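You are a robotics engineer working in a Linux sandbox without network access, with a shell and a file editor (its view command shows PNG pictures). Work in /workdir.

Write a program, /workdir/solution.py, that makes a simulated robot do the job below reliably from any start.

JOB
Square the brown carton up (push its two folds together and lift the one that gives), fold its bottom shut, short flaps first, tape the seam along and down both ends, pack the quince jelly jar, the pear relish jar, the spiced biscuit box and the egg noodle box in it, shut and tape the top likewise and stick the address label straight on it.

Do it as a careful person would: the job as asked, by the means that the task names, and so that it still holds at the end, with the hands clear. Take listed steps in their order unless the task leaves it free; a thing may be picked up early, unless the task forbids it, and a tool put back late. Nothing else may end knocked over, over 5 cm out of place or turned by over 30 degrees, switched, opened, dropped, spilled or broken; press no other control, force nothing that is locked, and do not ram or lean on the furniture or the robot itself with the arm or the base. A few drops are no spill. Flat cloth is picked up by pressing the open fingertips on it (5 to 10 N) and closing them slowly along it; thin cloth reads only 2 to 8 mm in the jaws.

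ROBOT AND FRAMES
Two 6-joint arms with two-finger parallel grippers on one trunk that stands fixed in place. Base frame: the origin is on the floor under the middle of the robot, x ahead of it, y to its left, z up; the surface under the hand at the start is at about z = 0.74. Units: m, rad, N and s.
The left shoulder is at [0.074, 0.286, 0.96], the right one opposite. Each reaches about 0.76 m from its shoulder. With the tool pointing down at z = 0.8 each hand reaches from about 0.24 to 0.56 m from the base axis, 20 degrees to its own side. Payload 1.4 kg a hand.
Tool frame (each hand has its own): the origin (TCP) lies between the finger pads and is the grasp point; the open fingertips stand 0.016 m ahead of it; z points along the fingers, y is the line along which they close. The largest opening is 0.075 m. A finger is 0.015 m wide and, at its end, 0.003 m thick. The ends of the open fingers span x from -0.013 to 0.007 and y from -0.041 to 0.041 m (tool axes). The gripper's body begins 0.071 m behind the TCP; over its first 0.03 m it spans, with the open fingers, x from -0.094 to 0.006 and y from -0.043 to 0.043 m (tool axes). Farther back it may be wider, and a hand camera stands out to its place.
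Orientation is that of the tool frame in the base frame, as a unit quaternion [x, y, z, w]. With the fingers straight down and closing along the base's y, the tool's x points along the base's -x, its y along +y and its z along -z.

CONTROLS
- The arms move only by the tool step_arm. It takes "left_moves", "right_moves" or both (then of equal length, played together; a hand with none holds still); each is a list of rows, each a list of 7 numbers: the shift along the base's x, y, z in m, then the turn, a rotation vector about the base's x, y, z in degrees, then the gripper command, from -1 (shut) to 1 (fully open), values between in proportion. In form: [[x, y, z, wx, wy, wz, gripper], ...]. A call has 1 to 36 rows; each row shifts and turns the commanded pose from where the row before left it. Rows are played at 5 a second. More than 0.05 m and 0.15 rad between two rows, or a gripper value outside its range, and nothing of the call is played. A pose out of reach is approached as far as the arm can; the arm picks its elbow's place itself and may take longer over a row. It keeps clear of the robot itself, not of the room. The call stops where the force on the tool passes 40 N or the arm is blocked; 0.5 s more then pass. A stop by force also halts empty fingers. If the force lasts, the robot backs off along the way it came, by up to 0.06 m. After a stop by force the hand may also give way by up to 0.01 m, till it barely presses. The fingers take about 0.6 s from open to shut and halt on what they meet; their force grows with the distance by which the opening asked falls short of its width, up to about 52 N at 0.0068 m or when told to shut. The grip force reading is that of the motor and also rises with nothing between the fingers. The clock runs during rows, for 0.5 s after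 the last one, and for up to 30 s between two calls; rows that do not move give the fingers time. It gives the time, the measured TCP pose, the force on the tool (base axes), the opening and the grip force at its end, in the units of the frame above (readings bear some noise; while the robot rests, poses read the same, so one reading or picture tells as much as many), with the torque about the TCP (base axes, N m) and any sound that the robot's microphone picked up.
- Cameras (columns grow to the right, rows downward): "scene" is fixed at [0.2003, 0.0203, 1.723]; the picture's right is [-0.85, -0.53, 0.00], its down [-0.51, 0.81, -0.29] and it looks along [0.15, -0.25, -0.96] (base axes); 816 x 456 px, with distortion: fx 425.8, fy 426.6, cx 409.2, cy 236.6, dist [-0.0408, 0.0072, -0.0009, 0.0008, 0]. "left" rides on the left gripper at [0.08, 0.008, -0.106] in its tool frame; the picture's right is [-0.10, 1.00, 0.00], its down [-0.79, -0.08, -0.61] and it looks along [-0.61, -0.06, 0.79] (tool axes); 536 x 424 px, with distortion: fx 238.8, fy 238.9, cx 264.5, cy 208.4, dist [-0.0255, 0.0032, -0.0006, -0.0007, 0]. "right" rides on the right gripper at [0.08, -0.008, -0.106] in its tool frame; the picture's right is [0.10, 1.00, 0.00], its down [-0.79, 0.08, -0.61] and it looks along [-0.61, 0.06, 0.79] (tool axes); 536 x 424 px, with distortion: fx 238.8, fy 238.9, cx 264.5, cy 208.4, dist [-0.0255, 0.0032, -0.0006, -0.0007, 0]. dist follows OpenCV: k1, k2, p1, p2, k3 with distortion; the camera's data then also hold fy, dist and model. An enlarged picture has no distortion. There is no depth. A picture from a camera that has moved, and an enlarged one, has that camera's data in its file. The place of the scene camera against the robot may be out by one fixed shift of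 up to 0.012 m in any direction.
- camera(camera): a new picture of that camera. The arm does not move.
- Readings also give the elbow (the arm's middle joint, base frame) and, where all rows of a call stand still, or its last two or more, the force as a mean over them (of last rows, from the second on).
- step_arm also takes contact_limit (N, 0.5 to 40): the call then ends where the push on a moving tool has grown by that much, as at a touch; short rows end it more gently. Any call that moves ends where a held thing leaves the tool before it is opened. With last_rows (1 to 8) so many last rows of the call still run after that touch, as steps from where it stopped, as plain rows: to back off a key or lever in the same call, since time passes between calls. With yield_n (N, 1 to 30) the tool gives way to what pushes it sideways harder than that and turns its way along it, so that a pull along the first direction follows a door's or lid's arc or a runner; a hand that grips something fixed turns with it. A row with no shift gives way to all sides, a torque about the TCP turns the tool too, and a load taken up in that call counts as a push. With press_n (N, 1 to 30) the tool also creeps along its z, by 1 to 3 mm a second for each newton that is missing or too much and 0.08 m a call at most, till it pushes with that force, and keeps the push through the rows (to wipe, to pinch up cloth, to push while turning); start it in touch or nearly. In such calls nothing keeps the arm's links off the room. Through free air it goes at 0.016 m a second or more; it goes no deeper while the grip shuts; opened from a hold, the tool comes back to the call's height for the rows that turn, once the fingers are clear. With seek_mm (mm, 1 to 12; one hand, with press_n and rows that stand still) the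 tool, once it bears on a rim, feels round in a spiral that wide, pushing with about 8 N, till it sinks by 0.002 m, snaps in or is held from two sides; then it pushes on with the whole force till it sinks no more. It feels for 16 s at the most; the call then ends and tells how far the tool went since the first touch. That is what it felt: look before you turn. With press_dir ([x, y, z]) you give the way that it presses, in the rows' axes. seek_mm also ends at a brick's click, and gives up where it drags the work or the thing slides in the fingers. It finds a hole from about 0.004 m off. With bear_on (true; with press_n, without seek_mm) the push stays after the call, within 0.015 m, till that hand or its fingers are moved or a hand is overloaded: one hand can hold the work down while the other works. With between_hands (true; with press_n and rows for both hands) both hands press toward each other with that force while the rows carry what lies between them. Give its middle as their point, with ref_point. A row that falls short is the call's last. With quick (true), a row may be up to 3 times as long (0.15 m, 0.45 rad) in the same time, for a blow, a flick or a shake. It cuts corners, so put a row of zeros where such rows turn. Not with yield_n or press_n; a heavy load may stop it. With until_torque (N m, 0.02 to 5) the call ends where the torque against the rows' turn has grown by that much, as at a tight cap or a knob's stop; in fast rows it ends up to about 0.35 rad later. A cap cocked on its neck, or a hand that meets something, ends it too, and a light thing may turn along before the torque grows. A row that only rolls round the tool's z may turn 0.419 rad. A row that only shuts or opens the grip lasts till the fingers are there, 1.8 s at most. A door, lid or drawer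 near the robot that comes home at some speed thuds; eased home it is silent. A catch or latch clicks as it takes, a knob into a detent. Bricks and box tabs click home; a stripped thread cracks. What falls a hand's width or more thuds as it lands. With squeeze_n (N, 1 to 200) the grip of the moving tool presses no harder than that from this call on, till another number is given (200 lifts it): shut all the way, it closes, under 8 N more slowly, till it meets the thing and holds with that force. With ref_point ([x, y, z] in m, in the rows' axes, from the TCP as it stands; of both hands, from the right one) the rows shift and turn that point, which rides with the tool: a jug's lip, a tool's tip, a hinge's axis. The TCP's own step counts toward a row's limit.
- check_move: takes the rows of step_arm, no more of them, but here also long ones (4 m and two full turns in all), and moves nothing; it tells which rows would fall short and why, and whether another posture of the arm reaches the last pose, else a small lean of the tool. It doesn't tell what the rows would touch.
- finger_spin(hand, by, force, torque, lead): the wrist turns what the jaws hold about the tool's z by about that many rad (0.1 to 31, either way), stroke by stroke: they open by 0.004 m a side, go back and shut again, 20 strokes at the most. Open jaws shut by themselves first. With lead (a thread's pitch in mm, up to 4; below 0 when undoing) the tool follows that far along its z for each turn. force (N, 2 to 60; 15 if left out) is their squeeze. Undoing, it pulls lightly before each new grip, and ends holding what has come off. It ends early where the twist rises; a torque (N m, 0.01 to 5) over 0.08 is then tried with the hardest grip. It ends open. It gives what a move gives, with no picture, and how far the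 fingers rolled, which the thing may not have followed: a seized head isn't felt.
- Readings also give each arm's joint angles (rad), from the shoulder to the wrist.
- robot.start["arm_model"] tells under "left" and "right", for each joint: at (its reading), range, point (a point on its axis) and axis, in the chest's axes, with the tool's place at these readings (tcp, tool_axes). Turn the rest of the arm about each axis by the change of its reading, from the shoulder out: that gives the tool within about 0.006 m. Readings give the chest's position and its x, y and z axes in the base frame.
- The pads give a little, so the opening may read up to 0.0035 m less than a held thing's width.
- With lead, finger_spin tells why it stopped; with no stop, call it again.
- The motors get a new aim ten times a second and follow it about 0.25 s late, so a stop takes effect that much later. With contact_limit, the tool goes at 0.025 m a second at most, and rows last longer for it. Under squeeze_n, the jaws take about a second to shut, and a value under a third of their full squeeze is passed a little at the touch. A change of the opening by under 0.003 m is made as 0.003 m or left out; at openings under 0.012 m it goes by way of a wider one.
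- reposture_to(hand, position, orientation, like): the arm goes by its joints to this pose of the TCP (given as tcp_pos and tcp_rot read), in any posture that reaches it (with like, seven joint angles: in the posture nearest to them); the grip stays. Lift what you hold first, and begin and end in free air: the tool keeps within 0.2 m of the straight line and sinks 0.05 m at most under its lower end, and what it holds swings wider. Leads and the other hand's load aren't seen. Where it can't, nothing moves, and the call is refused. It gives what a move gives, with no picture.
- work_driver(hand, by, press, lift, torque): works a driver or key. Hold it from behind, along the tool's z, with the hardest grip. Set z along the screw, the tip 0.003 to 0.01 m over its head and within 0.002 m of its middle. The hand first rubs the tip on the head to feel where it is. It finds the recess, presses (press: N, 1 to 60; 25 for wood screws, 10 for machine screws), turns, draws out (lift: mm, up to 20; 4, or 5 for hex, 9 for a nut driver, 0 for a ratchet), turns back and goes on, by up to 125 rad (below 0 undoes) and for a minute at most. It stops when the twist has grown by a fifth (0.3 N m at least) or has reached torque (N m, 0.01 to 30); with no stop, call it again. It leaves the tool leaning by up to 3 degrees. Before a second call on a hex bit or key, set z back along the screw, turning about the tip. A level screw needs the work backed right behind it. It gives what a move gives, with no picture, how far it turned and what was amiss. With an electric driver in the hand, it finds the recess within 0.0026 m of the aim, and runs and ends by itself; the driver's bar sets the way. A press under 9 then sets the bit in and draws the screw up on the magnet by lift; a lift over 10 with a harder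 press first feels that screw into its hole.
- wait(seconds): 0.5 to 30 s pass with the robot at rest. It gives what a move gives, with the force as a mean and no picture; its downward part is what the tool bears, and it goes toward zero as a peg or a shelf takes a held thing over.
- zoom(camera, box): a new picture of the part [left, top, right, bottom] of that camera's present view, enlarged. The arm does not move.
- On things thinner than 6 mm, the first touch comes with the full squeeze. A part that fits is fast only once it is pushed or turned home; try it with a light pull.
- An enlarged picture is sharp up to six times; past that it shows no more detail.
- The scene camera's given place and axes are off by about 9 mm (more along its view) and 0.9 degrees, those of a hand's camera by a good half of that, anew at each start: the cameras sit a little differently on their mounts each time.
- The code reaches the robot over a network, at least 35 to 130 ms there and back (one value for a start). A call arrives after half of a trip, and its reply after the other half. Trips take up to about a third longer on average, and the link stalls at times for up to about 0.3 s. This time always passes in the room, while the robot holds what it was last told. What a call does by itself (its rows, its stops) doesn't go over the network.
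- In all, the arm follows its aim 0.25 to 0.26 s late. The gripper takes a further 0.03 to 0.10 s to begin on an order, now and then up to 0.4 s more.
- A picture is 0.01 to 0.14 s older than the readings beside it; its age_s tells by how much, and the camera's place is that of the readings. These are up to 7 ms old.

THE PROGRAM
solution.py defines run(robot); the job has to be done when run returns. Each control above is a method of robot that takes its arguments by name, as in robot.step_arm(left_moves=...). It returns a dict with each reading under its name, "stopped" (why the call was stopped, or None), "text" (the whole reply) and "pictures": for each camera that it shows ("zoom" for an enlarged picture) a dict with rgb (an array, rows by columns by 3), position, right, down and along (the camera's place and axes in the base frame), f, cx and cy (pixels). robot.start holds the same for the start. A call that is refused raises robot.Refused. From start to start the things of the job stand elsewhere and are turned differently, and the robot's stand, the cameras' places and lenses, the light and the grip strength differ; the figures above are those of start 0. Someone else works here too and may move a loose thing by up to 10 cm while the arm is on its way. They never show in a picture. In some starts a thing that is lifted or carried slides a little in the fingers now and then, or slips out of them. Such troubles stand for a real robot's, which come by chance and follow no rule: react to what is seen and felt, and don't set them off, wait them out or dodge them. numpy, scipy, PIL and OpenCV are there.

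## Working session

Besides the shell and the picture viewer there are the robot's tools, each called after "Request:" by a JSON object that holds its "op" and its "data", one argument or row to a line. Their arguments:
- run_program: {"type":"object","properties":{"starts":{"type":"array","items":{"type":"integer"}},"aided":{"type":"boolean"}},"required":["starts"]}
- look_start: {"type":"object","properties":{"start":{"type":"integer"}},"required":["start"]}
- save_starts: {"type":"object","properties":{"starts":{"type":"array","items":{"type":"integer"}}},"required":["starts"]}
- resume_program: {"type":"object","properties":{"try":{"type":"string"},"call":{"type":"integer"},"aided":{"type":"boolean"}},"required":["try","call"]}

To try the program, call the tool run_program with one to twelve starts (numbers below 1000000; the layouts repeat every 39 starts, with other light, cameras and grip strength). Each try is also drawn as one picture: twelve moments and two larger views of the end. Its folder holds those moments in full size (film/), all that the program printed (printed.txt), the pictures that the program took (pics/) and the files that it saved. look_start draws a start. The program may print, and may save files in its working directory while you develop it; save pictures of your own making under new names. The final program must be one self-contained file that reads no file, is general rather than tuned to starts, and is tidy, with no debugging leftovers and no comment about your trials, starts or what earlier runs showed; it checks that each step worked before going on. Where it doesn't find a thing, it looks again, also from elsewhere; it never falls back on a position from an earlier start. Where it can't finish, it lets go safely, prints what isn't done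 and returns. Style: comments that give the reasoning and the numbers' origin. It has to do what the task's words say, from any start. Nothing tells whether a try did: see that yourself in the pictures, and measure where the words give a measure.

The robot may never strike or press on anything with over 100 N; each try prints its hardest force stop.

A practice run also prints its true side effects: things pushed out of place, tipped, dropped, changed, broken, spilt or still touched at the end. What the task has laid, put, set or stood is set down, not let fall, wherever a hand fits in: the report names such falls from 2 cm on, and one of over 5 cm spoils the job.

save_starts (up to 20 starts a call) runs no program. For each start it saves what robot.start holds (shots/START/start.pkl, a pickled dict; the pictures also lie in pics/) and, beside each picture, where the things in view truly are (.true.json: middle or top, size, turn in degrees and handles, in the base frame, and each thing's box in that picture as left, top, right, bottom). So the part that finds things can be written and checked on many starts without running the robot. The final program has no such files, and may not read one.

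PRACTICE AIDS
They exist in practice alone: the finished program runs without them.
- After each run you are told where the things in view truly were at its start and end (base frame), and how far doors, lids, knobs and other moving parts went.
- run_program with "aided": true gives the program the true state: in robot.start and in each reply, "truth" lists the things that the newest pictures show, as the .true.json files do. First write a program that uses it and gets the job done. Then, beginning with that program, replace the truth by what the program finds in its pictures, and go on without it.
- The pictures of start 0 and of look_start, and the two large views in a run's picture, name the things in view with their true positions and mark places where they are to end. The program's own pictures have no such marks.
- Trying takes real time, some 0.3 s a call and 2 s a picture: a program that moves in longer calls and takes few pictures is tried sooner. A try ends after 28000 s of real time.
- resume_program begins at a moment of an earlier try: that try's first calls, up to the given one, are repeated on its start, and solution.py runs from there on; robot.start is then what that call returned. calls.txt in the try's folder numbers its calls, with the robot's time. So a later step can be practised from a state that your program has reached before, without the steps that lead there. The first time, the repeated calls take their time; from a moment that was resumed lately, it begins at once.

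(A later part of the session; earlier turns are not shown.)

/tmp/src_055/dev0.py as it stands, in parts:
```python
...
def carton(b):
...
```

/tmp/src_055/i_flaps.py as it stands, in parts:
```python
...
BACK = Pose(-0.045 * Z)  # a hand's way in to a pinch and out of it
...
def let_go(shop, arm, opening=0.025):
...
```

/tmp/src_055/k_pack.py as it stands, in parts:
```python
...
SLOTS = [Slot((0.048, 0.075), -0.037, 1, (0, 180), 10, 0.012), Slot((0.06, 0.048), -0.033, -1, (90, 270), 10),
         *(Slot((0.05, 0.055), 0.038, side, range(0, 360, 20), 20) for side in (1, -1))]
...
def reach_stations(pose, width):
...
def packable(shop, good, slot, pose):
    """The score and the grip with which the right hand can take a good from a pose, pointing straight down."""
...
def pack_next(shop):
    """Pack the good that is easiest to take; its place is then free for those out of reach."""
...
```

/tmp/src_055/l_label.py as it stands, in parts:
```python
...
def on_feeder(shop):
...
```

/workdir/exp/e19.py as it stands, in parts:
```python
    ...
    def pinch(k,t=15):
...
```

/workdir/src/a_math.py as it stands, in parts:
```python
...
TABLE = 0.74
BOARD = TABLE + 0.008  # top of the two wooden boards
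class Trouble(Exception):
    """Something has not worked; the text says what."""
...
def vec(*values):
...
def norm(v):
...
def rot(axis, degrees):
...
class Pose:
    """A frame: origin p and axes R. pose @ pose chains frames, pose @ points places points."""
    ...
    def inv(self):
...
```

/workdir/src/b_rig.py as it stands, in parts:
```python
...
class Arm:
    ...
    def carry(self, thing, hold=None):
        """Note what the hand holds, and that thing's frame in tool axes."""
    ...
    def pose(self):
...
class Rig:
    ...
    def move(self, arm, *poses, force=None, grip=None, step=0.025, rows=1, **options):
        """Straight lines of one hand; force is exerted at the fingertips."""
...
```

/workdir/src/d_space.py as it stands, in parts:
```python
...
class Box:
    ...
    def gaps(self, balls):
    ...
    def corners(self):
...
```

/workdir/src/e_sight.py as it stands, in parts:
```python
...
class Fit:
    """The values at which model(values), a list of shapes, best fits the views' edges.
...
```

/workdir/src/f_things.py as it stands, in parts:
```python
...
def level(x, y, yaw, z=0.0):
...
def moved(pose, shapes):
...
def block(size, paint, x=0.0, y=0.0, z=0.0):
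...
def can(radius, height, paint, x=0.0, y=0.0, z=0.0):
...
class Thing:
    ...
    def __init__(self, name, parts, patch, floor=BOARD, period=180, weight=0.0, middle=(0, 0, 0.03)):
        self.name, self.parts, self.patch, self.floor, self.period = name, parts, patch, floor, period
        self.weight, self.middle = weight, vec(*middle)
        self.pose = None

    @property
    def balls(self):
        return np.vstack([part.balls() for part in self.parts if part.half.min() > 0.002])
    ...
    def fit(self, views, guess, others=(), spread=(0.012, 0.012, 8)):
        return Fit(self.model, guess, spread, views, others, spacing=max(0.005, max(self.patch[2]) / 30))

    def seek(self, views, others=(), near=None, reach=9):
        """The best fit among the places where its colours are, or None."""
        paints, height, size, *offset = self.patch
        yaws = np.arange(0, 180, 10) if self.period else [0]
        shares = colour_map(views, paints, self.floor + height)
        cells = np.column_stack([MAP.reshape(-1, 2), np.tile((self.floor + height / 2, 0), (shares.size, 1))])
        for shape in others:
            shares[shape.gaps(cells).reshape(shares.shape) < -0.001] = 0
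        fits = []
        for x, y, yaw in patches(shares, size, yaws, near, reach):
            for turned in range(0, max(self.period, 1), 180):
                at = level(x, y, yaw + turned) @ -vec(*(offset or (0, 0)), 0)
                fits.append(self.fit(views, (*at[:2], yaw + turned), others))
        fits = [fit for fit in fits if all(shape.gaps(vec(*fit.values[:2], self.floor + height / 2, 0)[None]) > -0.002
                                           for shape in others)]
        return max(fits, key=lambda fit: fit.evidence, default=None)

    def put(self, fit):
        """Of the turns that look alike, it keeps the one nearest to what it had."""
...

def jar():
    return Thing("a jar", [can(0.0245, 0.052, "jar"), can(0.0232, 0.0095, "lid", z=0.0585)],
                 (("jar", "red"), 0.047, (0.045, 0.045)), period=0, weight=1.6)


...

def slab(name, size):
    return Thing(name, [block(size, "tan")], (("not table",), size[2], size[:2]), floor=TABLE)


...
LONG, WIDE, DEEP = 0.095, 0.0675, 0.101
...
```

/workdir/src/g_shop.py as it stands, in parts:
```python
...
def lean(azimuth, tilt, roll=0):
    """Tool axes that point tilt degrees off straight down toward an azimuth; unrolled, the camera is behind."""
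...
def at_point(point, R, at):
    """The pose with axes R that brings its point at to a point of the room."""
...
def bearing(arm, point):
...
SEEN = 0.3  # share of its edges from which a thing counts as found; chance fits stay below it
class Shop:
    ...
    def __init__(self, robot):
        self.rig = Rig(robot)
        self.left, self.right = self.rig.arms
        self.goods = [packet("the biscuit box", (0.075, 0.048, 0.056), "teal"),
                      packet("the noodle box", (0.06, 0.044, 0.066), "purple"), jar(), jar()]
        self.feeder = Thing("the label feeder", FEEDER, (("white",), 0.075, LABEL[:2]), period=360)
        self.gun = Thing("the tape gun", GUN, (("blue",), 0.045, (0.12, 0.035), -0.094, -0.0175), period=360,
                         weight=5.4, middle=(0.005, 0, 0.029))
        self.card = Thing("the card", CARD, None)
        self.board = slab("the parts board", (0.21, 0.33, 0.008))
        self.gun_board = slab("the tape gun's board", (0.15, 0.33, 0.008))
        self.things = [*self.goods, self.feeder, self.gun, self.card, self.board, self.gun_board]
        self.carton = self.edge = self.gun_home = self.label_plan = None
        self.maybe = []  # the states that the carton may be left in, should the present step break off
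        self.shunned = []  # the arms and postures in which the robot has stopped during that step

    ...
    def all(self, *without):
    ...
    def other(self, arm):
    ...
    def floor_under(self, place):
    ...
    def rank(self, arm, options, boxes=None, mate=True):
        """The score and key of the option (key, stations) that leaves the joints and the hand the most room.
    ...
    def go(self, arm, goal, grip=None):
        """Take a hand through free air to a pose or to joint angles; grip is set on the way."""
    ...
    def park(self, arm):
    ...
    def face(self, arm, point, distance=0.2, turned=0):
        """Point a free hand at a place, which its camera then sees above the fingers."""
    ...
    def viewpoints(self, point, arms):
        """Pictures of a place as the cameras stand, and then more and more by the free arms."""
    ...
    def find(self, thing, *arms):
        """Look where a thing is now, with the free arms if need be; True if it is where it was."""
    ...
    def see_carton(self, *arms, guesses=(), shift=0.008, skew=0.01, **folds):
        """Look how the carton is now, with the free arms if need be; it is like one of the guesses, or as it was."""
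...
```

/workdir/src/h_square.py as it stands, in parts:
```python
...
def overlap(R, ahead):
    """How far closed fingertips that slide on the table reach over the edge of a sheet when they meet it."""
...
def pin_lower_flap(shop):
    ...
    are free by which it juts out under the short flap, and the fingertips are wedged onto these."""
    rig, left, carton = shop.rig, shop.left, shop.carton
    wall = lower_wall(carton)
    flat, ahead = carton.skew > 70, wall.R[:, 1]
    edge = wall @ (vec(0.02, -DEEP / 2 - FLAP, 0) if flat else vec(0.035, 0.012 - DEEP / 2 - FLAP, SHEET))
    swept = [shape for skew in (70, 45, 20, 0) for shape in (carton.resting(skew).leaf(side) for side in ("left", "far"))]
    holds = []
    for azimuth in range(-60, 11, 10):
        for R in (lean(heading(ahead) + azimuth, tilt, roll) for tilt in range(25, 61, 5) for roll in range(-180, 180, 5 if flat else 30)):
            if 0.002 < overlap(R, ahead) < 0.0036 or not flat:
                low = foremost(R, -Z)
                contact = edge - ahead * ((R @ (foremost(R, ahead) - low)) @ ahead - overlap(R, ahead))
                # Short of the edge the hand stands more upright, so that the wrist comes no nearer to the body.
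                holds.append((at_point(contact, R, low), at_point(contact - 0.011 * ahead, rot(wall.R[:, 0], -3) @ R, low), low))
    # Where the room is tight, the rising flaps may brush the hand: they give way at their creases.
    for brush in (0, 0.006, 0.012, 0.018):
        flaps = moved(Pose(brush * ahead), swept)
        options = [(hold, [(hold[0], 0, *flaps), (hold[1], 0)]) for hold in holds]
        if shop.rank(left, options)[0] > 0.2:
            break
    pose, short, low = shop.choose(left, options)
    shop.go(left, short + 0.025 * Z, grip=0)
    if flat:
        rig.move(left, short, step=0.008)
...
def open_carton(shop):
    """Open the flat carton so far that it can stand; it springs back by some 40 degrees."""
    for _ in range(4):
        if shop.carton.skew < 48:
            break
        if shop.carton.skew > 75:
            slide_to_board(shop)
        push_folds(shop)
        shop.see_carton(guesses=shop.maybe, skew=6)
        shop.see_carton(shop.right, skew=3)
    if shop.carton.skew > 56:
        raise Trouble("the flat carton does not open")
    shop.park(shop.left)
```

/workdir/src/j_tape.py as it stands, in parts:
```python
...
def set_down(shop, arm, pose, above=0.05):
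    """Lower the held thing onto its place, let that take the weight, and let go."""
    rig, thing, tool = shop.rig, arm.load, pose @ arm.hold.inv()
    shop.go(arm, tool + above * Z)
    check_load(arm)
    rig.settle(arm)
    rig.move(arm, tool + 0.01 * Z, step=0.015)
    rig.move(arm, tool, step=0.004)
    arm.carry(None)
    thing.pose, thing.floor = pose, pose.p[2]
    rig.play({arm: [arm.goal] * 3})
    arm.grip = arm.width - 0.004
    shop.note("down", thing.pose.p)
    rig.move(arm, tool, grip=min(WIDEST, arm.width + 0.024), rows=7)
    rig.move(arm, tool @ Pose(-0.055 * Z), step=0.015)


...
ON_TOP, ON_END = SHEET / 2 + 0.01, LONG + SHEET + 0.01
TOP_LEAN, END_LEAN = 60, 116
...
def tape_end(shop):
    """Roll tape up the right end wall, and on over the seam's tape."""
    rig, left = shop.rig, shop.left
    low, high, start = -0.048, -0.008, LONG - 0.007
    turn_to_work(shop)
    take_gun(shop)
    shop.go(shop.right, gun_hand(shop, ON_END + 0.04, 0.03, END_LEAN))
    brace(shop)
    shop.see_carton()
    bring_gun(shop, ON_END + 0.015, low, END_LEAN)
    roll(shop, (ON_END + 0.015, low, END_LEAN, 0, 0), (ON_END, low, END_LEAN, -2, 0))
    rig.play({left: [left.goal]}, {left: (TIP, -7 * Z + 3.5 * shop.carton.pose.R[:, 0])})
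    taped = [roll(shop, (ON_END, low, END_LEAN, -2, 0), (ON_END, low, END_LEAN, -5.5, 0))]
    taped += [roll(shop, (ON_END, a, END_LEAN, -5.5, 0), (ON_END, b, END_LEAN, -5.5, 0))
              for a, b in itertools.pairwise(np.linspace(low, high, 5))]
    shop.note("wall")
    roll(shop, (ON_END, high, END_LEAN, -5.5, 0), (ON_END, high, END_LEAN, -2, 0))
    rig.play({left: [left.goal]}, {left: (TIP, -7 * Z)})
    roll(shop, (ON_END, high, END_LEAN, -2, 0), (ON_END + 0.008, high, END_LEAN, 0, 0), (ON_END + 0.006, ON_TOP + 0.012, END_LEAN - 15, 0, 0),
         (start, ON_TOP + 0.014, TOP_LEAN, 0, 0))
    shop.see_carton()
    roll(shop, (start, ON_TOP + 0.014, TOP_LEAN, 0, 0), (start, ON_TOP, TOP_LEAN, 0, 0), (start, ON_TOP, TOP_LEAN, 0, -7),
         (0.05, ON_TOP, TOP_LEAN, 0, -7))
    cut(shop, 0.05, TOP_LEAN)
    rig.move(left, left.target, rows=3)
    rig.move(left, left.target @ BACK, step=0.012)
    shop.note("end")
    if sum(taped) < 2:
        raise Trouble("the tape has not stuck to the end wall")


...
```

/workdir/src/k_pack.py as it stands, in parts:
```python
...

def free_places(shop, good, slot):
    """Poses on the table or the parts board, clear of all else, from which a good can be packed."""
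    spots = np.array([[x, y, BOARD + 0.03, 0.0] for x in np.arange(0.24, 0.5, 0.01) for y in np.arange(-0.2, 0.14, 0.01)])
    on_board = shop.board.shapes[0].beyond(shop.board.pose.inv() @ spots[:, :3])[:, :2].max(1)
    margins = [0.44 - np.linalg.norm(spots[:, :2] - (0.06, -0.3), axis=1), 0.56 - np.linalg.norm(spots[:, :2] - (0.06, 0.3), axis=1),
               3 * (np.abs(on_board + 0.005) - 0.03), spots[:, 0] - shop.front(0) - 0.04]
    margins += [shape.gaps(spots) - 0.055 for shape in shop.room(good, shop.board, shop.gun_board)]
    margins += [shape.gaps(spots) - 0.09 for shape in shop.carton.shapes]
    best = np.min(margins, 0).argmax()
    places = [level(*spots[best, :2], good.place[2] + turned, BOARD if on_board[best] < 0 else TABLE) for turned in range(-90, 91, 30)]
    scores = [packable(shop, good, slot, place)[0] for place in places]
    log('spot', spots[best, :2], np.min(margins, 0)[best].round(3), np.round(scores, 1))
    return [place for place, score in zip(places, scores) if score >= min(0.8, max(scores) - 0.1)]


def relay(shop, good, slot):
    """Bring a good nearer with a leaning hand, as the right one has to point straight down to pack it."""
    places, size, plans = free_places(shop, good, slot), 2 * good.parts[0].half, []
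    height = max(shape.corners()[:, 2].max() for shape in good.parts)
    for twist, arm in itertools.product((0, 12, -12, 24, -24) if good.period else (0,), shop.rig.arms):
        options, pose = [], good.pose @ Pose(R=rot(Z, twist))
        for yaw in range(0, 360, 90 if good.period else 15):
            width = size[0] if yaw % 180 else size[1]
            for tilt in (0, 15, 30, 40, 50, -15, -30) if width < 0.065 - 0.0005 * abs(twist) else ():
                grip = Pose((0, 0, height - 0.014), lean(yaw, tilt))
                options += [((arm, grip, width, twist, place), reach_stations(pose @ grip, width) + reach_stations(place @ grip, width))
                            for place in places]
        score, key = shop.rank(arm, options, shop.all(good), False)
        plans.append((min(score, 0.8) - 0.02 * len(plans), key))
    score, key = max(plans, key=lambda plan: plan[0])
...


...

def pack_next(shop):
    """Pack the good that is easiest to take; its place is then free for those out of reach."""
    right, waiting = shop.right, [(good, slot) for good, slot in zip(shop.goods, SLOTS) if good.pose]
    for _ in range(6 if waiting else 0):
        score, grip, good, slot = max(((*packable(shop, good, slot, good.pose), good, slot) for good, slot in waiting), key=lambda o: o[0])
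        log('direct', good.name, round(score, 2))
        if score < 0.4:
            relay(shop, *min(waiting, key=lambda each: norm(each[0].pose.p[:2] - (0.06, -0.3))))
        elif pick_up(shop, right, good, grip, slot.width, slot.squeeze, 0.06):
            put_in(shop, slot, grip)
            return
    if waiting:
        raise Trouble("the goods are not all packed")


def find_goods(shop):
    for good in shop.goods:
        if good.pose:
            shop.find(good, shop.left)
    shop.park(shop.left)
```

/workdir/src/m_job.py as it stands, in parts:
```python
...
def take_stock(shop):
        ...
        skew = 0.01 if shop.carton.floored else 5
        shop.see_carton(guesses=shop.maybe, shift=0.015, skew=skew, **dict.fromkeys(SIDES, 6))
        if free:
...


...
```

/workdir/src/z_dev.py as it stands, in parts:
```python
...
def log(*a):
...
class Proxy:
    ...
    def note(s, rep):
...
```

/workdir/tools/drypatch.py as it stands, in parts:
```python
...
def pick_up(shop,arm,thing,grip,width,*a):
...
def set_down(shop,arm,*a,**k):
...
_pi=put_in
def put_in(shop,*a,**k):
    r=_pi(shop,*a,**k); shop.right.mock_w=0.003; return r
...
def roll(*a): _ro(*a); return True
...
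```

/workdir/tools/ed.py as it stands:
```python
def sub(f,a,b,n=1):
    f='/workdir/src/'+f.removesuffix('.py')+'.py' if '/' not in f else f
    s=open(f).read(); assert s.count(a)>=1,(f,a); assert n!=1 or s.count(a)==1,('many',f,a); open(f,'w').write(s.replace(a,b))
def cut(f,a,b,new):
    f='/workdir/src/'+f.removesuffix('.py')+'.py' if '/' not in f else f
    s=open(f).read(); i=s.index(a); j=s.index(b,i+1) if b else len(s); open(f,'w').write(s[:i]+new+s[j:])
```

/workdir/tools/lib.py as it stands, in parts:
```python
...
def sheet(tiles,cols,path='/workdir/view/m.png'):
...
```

View /workdir/view/m.png

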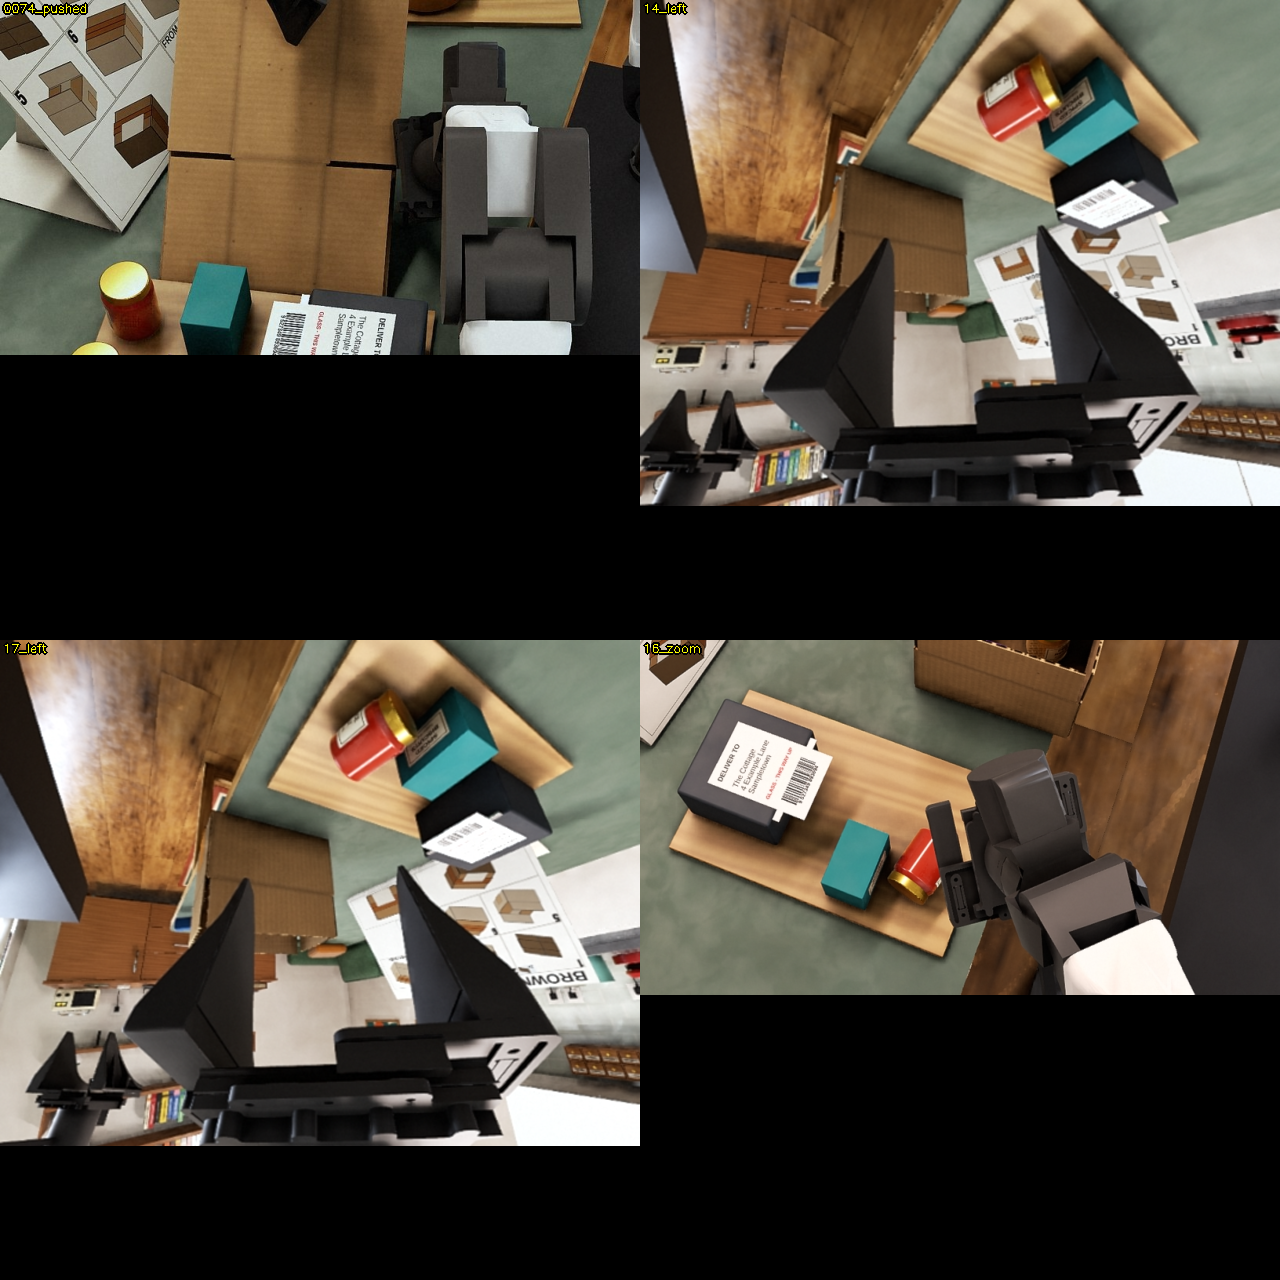

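```bash
cd /workdir; rm -rf /tmp/src_056; cp -r src /tmp/src_056; export OMP_NUM_THREADS=1; cat > /tmp/e.py <<'EOF'
exec(open('/workdir/tools/ed.py').read())
# --- pin
sub('h_square','''for tilt in range(25, 61, 5) for roll in range(-180, 180, 5 if flat else 30)):
            if 0.002 < overlap(R, ahead) < 0.0036 or not flat:''','''for tilt in range(20, 61, 5) for roll in range(-180, 180, 5 if flat else 30)):
            # With its straight edge lowermost, a finger does not ride up onto the sheet.
            if not flat or R[2, 0] > 0 and 0.002 < overlap(R, ahead) < 0.0036:''')
sub('h_square','for brush in (0, 0.006, 0.012, 0.018):','for brush in np.arange(0, 0.031, 0.005):')
# --- tape end
sub('j_tape','''    roll(shop, (ON_END + 0.015, low, END_LEAN, 0, 0), (ON_END, low, END_LEAN, -2, 0))
''','''    taped = [roll(shop, (ON_END + 0.015, low, END_LEAN, 0, 0), (ON_END, low, END_LEAN, -2, 0))]
''')
sub('j_tape','    taped = [roll(shop, (ON_END, low, END_LEAN, -2, 0)','    taped += [roll(shop, (ON_END, low, END_LEAN, -2, 0)')
sub('j_tape','''    rig.move(left, left.target, rows=3)
    rig.move(left, left.target @ BACK, step=0.012)
    shop.note("end")''','''    rig.move(left, left.target, rows=3)
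    let_go(shop, left, 0.05)
    shop.note("end")''')
# --- label
sub('l_label','''        shop.see_carton()
        shop.find(shop.feeder)
''','''        shop.see_carton(shop.left)
        shop.find(shop.feeder, shop.left)
''')
sub('l_label','''        for _ in range(4):
            shop.go(arm, on_feeder(shop) @ (pinch.meeting - 0.03 * pinch.ahead + 0.015 * Z), grip=0.024)
            if shop.find(shop.feeder):
                break
        fed = on_feeder(shop)
''','''        ready = pinch.meeting - 0.03 * pinch.ahead + 0.015 * Z
        for _ in range(4):
            shop.go(arm, on_feeder(shop) @ ready, grip=0.024)
            if shop.find(shop.feeder, arm):
                break
        fed = on_feeder(shop)
        shop.go(arm, fed @ ready)
''')
sub('m_job','shop.see_carton(guesses=shop.maybe, shift=0.015','shop.see_carton(*free, guesses=shop.maybe, shift=0.015')
# --- goods that can topple
cut('f_things','def jar():','def slab(','''class Good(Thing):
    """A thing to be packed, which may topple if it is dropped.

    ways are how it can rest, upright first, each as its size, parts, patch and period. In the others
    it is righted by a quarter turn about its y axis that brings x to the top, or by two such turns."""

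    def __init__(self, name, ways, weight):
        super().__init__(name, None, None, weight=weight)
        self.ways, self.dropped = ways, False
        self.rest(0)

    def rest(self, way):
        self.way = way
        self.size, self.parts, self.patch, self.period = self.ways[way]


def jar():
    parts = [can(0.0245, 0.052, "jar"), can(0.0232, 0.0095, "lid", z=0.0585)]
    lying = moved(Pose((-0.034, 0, 0.025), rot(Y, 90)), parts)
    return Good("a jar", [((0.05, 0.05, 0.068), parts, (("jar", "red"), 0.047, (0.045, 0.045)), 0),
                          ((0.068, 0.05, 0.05), lying, (("jar", "red"), 0.032, (0.062, 0.045)), 360)], 1.6)


def packet(name, paint, *sizes):
    return Good(name, [(size, [block(size, paint)], ((paint,), size[2] - 0.011, size[:2]), 180) for size in sizes], 0.8)


''')
sub('g_shop','''[packet("the biscuit box", (0.075, 0.048, 0.056), "teal"),
                      packet("the noodle box", (0.06, 0.044, 0.066), "purple"), jar(), jar()]''','''[packet("the biscuit box", "teal", (0.075, 0.048, 0.056), (0.075, 0.056, 0.048), (0.056, 0.048, 0.075)),
                      packet("the noodle box", "purple", (0.06, 0.044, 0.066), (0.066, 0.06, 0.044), (0.066, 0.044, 0.06)),
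                      jar(), jar()]''')
sub('f_things','''        return Fit(self.model, guess, spread, views, others, spacing=max(0.005, max(self.patch[2]) / 30))
''','''        fit = Fit(self.model, guess, spread, views, others, spacing=max(0.005, max(self.patch[2]) / 30))
        inside = vec(*fit.values[:2], self.floor + self.patch[1] / 2, 0)[None]
        if any(shape.gaps(inside) < -0.002 for shape in others):
            fit.quality = fit.evidence = 0.0  # it has latched on to another thing
        return fit
''')
sub('f_things','''        fits = [fit for fit in fits if all(shape.gaps(vec(*fit.values[:2], self.floor + height / 2, 0)[None]) > -0.002
                                           for shape in others)]
        return max(fits, key=''','''        return max((fit for fit in fits if fit.quality), key=''')
cut('k_pack','def free_places(','    spots = np.array(','''def free_spot(shop, good):
    """The frame on the table or the parts board that is the clearest of all else, in both hands' reach."""
''')
cut('k_pack','    places = [level(*spots[best','    scores = [packable','''    return level(*spots[best, :2], good.place[2], BOARD if on_board[best] < 0 else TABLE)


def free_places(shop, good, slot):
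    """Poses on the free spot from which a good can be packed."""
    spot = free_spot(shop, good)
    places = [spot @ Pose(R=rot(Z, turned)) for turned in range(-90, 91, 30)]
''')
sub('k_pack',"    log('spot', spots[best, :2], np.min(margins, 0)[best].round(3), np.round(scores, 1))\n","")
sub('k_pack','''    places, size, plans = free_places(shop, good, slot), 2 * good.parts[0].half, []
    height = max(shape.corners()[:, 2].max() for shape in good.parts)
''','''    places, size, plans = free_places(shop, good, slot), 2 * good.parts[0].half, []
''')
sub('k_pack','grip = Pose((0, 0, height - 0.014), lean(yaw, tilt))','grip = Pose((0, 0, good.size[2] - 0.014), lean(yaw, tilt))')
sub('k_pack','def put_in(','''def right_up(shop, good, slot):
    """Give a toppled good a quarter turn upward. Where no hand can, it is first laid down in a better way."""
    (length, width, height), spot, plans = good.size, free_spot(shop, good), []
    raised = at_point(length / 2 * Z, rot(Y, -90), height / 2 * Z)
    ends = [Pose(R=rot(Z, yaw)) for yaw in range(0, 360, good.period)]  # a box may be raised by either end
    for arm, end in itertools.product(shop.rig.arms, ends):
        grips = [end @ Pose((0.004, 0, height / 2 + 0.005), lean(180, tilt, roll)) for tilt in range(-45, 76, 15) for roll in (0, 180)]
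        grips = [grip for grip in grips if shop.rank(arm, [(grip, reach_stations(good.pose @ grip, width))], shop.all(good), False)[0] > 0]
        turned = [level(*spot.p[:2], yaw, spot.p[2]) for yaw in range(0, 360, 30)]
        handy = [level(*spot.p[:2], bearing(arm, spot.p) + 180 + yaw, spot.p[2]) for yaw in (0, 30, -30, 60, -60)]
        for enough, places, turn_up in ((0.9, turned, raised), (0.2, handy[:3], Pose()), (0.1, handy[3:], Pose())):
            score, key = shop.rank(arm, [((arm, grip, place, turn_up @ end), reach_stations(good.pose @ grip, width)
                                          + reach_stations(place @ turn_up @ end @ grip, width))
                                         for grip in grips for place in places], shop.all(good), False)
            plans += [(min(score, enough), turn_up is raised, key)] if key else []
    if not plans:
        raise Trouble(f"{good.name} has fallen out of reach")
    _, rises, (arm, grip, place, turn_up) = max(plans, key=lambda plan: plan[0])
    log('right_up', good.name, _, rises, arm.name, grip.R[:, 2].round(2))
    shop.park(shop.other(arm))
    if pick_up(shop, arm, good, grip, width, slot.squeeze, 0.06):
        set_down(shop, arm, place @ turn_up)
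        if rises:
            good.rest([size[2] for size, *_ in good.ways].index(length))
            good.pose, good.floor = place @ Pose(R=rot(Z, 90 * (good.size[1] != width))), place.p[2]
    shop.park(shop.left)


def put_in(''')
cut('k_pack','def pack_next(',None,'''def pack_next(shop):
    """Pack the good that is easiest to take; its place is then free for those out of reach or toppled."""
    right, waiting = shop.right, [(good, slot) for good, slot in zip(shop.goods, SLOTS) if good.pose]
    for _ in range(8 if waiting else 0):
        upright = [(good, slot) for good, slot in waiting if not good.way]
        if not upright:
            right_up(shop, *waiting[0])
            continue
        score, grip, good, slot = max(((*packable(shop, good, slot, good.pose), good, slot) for good, slot in upright), key=lambda o: o[0])
        log('direct', good.name, round(score, 2))
        if score < 0.4:
            good, slot = min(waiting, key=lambda each: norm(each[0].pose.p[:2] - (0.06, -0.3)))
            (right_up if good.way else relay)(shop, good, slot)
        elif pick_up(shop, right, good, grip, slot.width, slot.squeeze, 0.06):
            put_in(shop, slot, grip)
            return
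    if waiting:
        raise Trouble("the goods are not all packed")


def find_dropped(shop, good):
    """Look from all sides where a good has come to rest, and on which face."""
    before, others, found = good.place, shop.all(good), []
    arm = shop.left if before[1] > -0.15 else shop.right
    *_, views = shop.viewpoints(good.pose.p, [arm])
    shop.park(arm)
    for way, good.floor in itertools.product(range(len(good.ways)), (BOARD, TABLE)):
        good.rest(way)
        fit = good.seek(views, others, before, 0.5)
        if fit and fit.quality > SEEN and shop.floor_under(fit.values) == good.floor:
            found.append((fit.quality + 0.03 * (way == 0), way, good.floor, fit))
    log('DROPPED', [(round(f[0], 2), f[1], f[3].values.round(3)) for f in found])
    if not found:
        raise Trouble(f"{good.name} is not to be seen")
    _, way, good.floor, fit = max(found, key=lambda each: each[0])
    good.rest(way)
    good.put(fit)
    good.dropped = False


def find_goods(shop):
    for good in sorted((good for good in shop.goods if good.pose), key=lambda good: good.dropped):
        try:
            if not good.dropped:
                shop.find(good, shop.left)
        except Trouble:
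            good.dropped = True  # or knocked over by one that was
        if good.dropped:
            find_dropped(shop, good)
    shop.park(shop.left)
''')
sub('m_job','''            arm.carry(None)
            if thing in shop.goods and (np.abs(shop.carton.pose.inv() @ fell.p) < (LONG, WIDE, 9)).all():
                print(f"{thing.name} has fallen into the carton")
                thing.pose = None
''','''            arm.carry(None)
            thing.dropped = True
            if thing in shop.goods and (np.abs(shop.carton.pose.inv() @ fell.p) < (LONG, WIDE, 9)).all():
                print(f"{thing.name} has fallen into the carton")
                thing.pose = None
''')
sub('f_things','''        self.ways, self.dropped = ways, False
''','''        self.ways = ways
''')
sub('f_things','''        self.pose = None

    @property
    def balls''','''        self.pose, self.dropped = None, False

    @property
    def balls''')
EOF
python3 /tmp/e.py && ./mk.sh exp/s1.py; cat src/z_dev.py | sed -n 1,175p | cut -c1-190; cat tools/vw.py tools/drypatch.py; W=150 tools/lg.sh 056 94 | grep -B16 "in tape_seam" | grep -E "ROLL|SOUND|HELD" | head -12
```

```text
built


# ================================================================ dev harness
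import glob, json, os, pickle, sys, types, traceback, time
np.set_printoptions(precision=4, suppress=True, linewidth=190)
DRY = False
_out = None


def log(*a):
    global _out
    if DRY: return print(*a)
    _out = _out or open('log.txt', 'w', buffering=1)
    print(f'[{PX.n} {PX.t:.0f}s]', *a, file=_out)


class Proxy:
    def __init__(s, robot):
        s.r, s.start, s.n, s.T, s.t, s.Refused = robot, robot.start, 0, {}, robot.start['time_s'], robot.Refused
        s.note(robot.start)

    def note(s, rep):
        s.now = {x['name'].replace('brown carton ', ''): x for x in rep.get('truth') or []}
        s.T.update(s.now); s.t = rep.get('time_s', s.t); s.last = rep

    def __getattr__(s, name):
        def call(**kw):
            rep = getattr(s.r, name)(**kw); s.n += 1; s.note(rep)
            t = rep['text']
            if rep.get('stopped'): log('   STOP', rep['stopped'][:150], where())
            if 'out of reach' in t and name == 'step_arm':
                i = t.index('out of reach'); log('   SHORT', t[max(0, i - 12):i + 270].replace('\n', ' '), where())
            if rep.get('heard'): log('   SOUND', str(rep['heard'])[:70], where())
            return rep
        return call


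def where(n=2):
    skip = ('call', 'play', 'move', 'where', '_choose', 'choose', '_see', 'note', '_note', 'settle', '_find')
    return '<' + ' '.join(f'{f.name}:{f.lineno}' for f in [f for f in traceback.extract_stack() if f.name not in skip][::-1][:n]) + '>'


def _register():
    m = sys.modules.setdefault('sol', types.ModuleType('sol'))
    for k, v in list(globals().items()):
        if isinstance(v, type) and v.__module__ in (__name__, 'builtins', 'sol') and k not in dir(__builtins__):
            v.__module__ = 'sol'; setattr(m, k, v)


def ck(name, shop):
    if DRY: return
    _register(); rig = shop.rig; r = rig.robot; rig.robot = shop.fit = None
    for v in rig.lenses.values(): v.rgb = None
    pickle.dump((shop, name, r.n, r.T), open(f'ck_{r.n:04d}_{r.t:.1f}_{name}.pkl', 'wb')); rig.robot = r
    log(f'== ck {name}')


def truth_text():
    s = ''; x = PX.now.get('brown carton')
    if x: s += f" C={x['centre']} yaw={x['yaw']:.0f} tilt={x['tilt']}"
    for n, x in sorted(PX.now.items()):
        if 'now' in x: s += f" {''.join(w[0] for w in n.split())}={x['now']:.0f}"
    return s


def keep(view, tag):
    if not DRY: cv2.imwrite(f'k{PX.n:04d}_{tag}.jpg', view.rgb[..., ::-1], [cv2.IMWRITE_JPEG_QUALITY, 88])
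    return view


def keep_fit(fit, shapes, tag):
    tiles = []
    for o in getattr(fit, 'outlines', [])[-4:]:
        v = o.view; s = 400 / max(v.size); img = cv2.resize(v.rgb, None, fx=s, fy=s, interpolation=cv2.INTER_AREA)
        for p, r in zip((v.project(o.place(shapes)[o.kept]) + .5) * s - .5, o.rim):
            if abs(p).max() < 900: cv2.circle(img, (int(p[0] * 16), int(p[1] * 16)), 16, (255, 0, 0) if r else (0, 80, 255), -1, cv2.LINE_AA, 4)
        t = np.zeros((400, 400, 3), np.uint8); t[:img.shape[0], :img.shape[1]] = img; tiles.append(t)
    if tiles: cv2.imwrite(f'k{PX.n:04d}_{tag}.jpg', np.hstack(tiles)[..., ::-1], [cv2.IMWRITE_JPEG_QUALITY, 88])


def _note(self, tag, point=None):
    s = ''
    for a in self.rig.arms:
        s += f' {a.name[0]}: F={a.felt().round(1)} err={(1000 * (a.pose.p - a.target.p)).round()} w={a.width:.4f}'
    if not DRY:
        lens = self.rig.preview(); p = self.carton.pose @ (-0.03 * Z) if point is None else point; u = lens.project(p); h = 0.2 * lens.f / norm(p - lens.pose.p)
        box = np.r_[np.maximum(u - h, 0), np.minimum(u + h, lens.size)]
        if (box[2:] - box[:2]).min() > 20: keep(self.rig.look(None, box), tag.replace(' ', '_'))
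    log('NOTE', tag, s, truth_text())
Shop.note = _note
_see0, _choose0, _find0 = Shop.see_carton, Shop.choose, Shop.find


def _see(self, *a, **k):
    if DRY:
        self.carton = (k.get('guesses') or [self.carton])[0]; return self.carton
    before, t0 = self.carton, time.process_time()
    try: return _see0(self, *a, **k)
    finally:
        c, f = self.carton, self.fit
        keep_fit(f, f.carton.shapes, 'fit')
        log(f'SEE q={f.quality:.2f} n={len(getattr(f,"outlines",[]))} {time.process_time() - t0:.0f}s d={(1000 * (c.pose.p - before.pose.p)[:2]).round()} p={c.pose.p.round(3)} yaw={heading(c


def why(self, arm, stations, boxes=None, mate=True):
    names = {id(CHEST): 'chest', id(TABLE_TOP): 'table'}; out = []
    mates = mate if isinstance(mate, list) else [self.mate(arm) if mate else None]
    for k, (pose, width, *touched) in enumerate(stations):
        others = mates[k % len(mates)]
        q = inverse(arm.side, pose); r = arm.room(q)
        if q is None: out.append((-9, f's{k}:far')); continue
        j = np.minimum(q - RANGE[:, 0], RANGE[:, 1] - q).argmin(); out.append((r / 0.15, f's{k}:J{j + 1} {r:.2f}'))
        out.append(((0.012+min(1,5)*CHEST.gaps(arm_balls(arm, q - arm.offset, width)[0]).min()) / 0.012, f"s{k}:chest+12 {0.012+CHEST.gaps(arm_balls(arm, q - arm.offset, width)[0]).min():.3f
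        for b in (self.room() if boxes is None else boxes):
            g = b.gaps(arm_balls(arm, q, width)[0]).min(); out.append((g / 0.012, f's{k}:{names.get(id(b), b.paint)} {g:.3f}'))
        for i, b in enumerate([TABLE_TOP, *touched]):
            g = clearance(arm, q, [], None, width, [b]); out.append((g / 0.012, f's{k}:touch{i - 1} {g:.3f}'))
        if others is not None: g = clearance(arm, q, [], others, width); out.append((g / 0.012, f's{k}:mate {g:.3f}'))
    out.sort(); return out[0][0], ', '.join(t for _, t in out[:3])


def _choose(self, arm, options, *a, **k):
    t = time.time(); options = list(options)
    try: key = _choose0(self, arm, options, *a, **k)
    except Trouble:
        rooms = [min(arm.room(inverse(arm.side, s[0])) for s in st) for _, st in options]
        for w in sorted(why(self, arm, options[i][1], *a, **k) for i in np.argsort(rooms)[-12:])[-3:]: log('  WHY', w[1], where(1))
        raise
    st = [s for kk, s in options if kk is key][0]; R = st[0][0].R
    log(f'choose {arm.name[0]} {self.score:.2f} #{[kk is key for kk, s in options].index(True)}/{len(options)} az={heading(R[:, 2]):.0f} tilt={math.degrees(math.acos(-R[2, 2])):.0f} x={R[:, 
    SCORES.append((where(2), self.score)); return key


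def _find(self, thing, *a):
    if DRY: return True
    before = thing.place; r = _find0(self, thing, *a)
    log(f'FIND {thing.name} q={self.fit.quality:.2f}', thing.place.round(3), 'moved', ((thing.place - before) * (1000, 1000, 1)).round(), where(1)); return r
Shop.see_carton, Shop.choose, Shop.find = _see, _choose, _find
_held0 = Shop.see_held


def _held(self, arm):
    if DRY: return True
    hold, thing = arm.hold, arm.load; r = _held0(self, arm); f = self.fit
    keep_fit(f, moved(arm.pose @ Pose((f.values[0], 0, f.values[1]), rot(Y, f.values[2])) @ hold, thing.parts), 'held')
    log(f'HELD q={f.quality:.2f} n={len(getattr(f,"outlines",[]))} slid={(f.values * (1000, 1000, 1)).round(1)} +-{(f.doubt * (1000, 1000, 1)).round(1)} w={arm.width:.4f} F={arm.felt().round
Shop.see_held = _held
SCORES = []
RESUME = '*'


def troubled(shop):
    if DRY: raise
    log('TROUBLE', traceback.format_exc()[-330:].replace('\n', ' | '))
    if shop.carton: shop.note('trouble')
_carry0, _run0 = carry_out, run
UNTIL = None


def carry_out(shop, step):
    try: ok = _carry0(shop, step)
    except Exception:
        if DRY: raise
        log(traceback.format_exc()); print('CRASH in', step.__name__, traceback.format_exc()[-300:]); raise SystemExit
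    ck(step.__name__, shop)
    if step.__name__ == UNTIL: raise SystemExit
    return ok


def run(robot):
    global PX
    PX = Proxy(robot)
    try: _run0(PX)
    except SystemExit: pass
    print(f'call {PX.n} t={PX.t:.0f}')
exec(open('/workdir/tools/ckl.py').read())
import json
from PIL import Image
def views_of(run,shop,first,last):
    """true views of calls first..last; the arms' postures come from the hand cameras' files nearest in time"""
    c=[l.split() for l in open(f'/workdir/runs/{run}/calls.txt') if l.strip() and l.strip()[0].isdigit()]
    pic=[int(x[0]) for x in c if x[-1] in('camera','zoom')]
    fs=sorted(glob.glob(f'/workdir/runs/{run}/pics/*.png'),key=lambda f:int(f.split('/')[-1].split('_')[0]))[3:]
    def raw(f):
        d=json.load(open(f[:-4]+'.json')); d=d.get('camera',d) if isinstance(d.get('camera'),dict) else d; d['rgb']=np.array(Image.open(f).convert('RGB')); return d
    st={h:View(raw(f'/workdir/runs/{run}/pics/000_{h}.png')) for h in('left','right')}
    mounts={h:Pose(vec(0.08,0.008*(1 if h=='left' else -1),-0.106),np.column_stack([unit(v) for v in(((-0.10,1,0),(-0.79,-0.08,-0.61),(-0.61,-0.06,0.79)) if h=='left' else((0.10,1,0),(-0.79,0.08,-0.61),(-0.61,0.06,0.79)))])) for h in('left','right')}
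    out=[]
    for n,f in zip(pic,fs):
        if not first<=n<=last: continue
        for arm in shop.rig.arms:
            near=[(abs(m-n-0.6),g) for m,g in zip(pic,fs) if g.endswith(arm.name+'.png') and abs(m-n)<=2]
            if near:
                U,_,W=np.linalg.svd(mounts[arm.name].R); m=Pose(mounts[arm.name].p,U@W)
                arm.read=inverse(arm.side,View(raw(min(near)[1])).pose@m.inv()); arm.aim=forward(arm.side,arm.read); arm.lead=arm.lead*0; arm.trim=arm.trim*0
        arm={'left':shop.left,'right':shop.right}.get(f[:-4].split('_')[-1])
        out.append(shop.rig.aimed(View(raw(f),arm),arm))
    return out
_pu=pick_up
def pick_up(shop,arm,thing,grip,width,*a):
    arm.mock_w=width; return _pu(shop,arm,thing,grip,width,*a)
_sd=set_down
def set_down(shop,arm,*a,**k):
    r=_sd(shop,arm,*a,**k); arm.mock_w=0.003; return r
_pi=put_in
def put_in(shop,*a,**k):
    r=_pi(shop,*a,**k); shop.right.mock_w=0.003; return r
white_at=lambda *a: True
_ro=roll
def roll(*a): _ro(*a); return True
JOB[0][1][0]=Shop.survey
```

```bash
cd /workdir; ls; cat mk.sh; wc -l src/*.py; ls tools
```

```text
__pycache__
exp
mk.sh
pics
runs
shots
solution.py
src
start0
tools
view
#!/bin/bash
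# mk.sh exp/file.py : library + dev harness + experiment -> solution.py
cd /workdir; cat src/[a-y]_*.py src/z_dev.py "$@" > solution.py; python3 -m py_compile solution.py && echo built
   178 src/a_math.py
   275 src/b_rig.py
   187 src/c_calib.py
   183 src/d_space.py
   164 src/dev0.py
    58 src/dev1.py
   218 src/e_sight.py
   208 src/f_things.py
   290 src/g_shop.py
   147 src/h_square.py
   341 src/i_flaps.py
   391 src/j_tape.py
   207 src/k_pack.py
   182 src/l_label.py
    99 src/m_job.py
   175 src/z_dev.py
  3303 total
ba.py
ba2.py
ba3.py
ckl.py
ckl_t.py
dry.py
dryck.py
drypatch.py
ed.py
fitbody.py
fitk.py
fk.py
g.py
geo.py
geo_tape.py
gunsearch.py
lay.py
lg.sh
lib.py
mont.py
seestat.py
t1.py
t10.py
t11.py
t12.py
t13.py
t2.py
t3.py
t4.py
t5.py
t6.py
t7.py
t8.py
t9.py
t_cal.py
vs.py
vw.py
```

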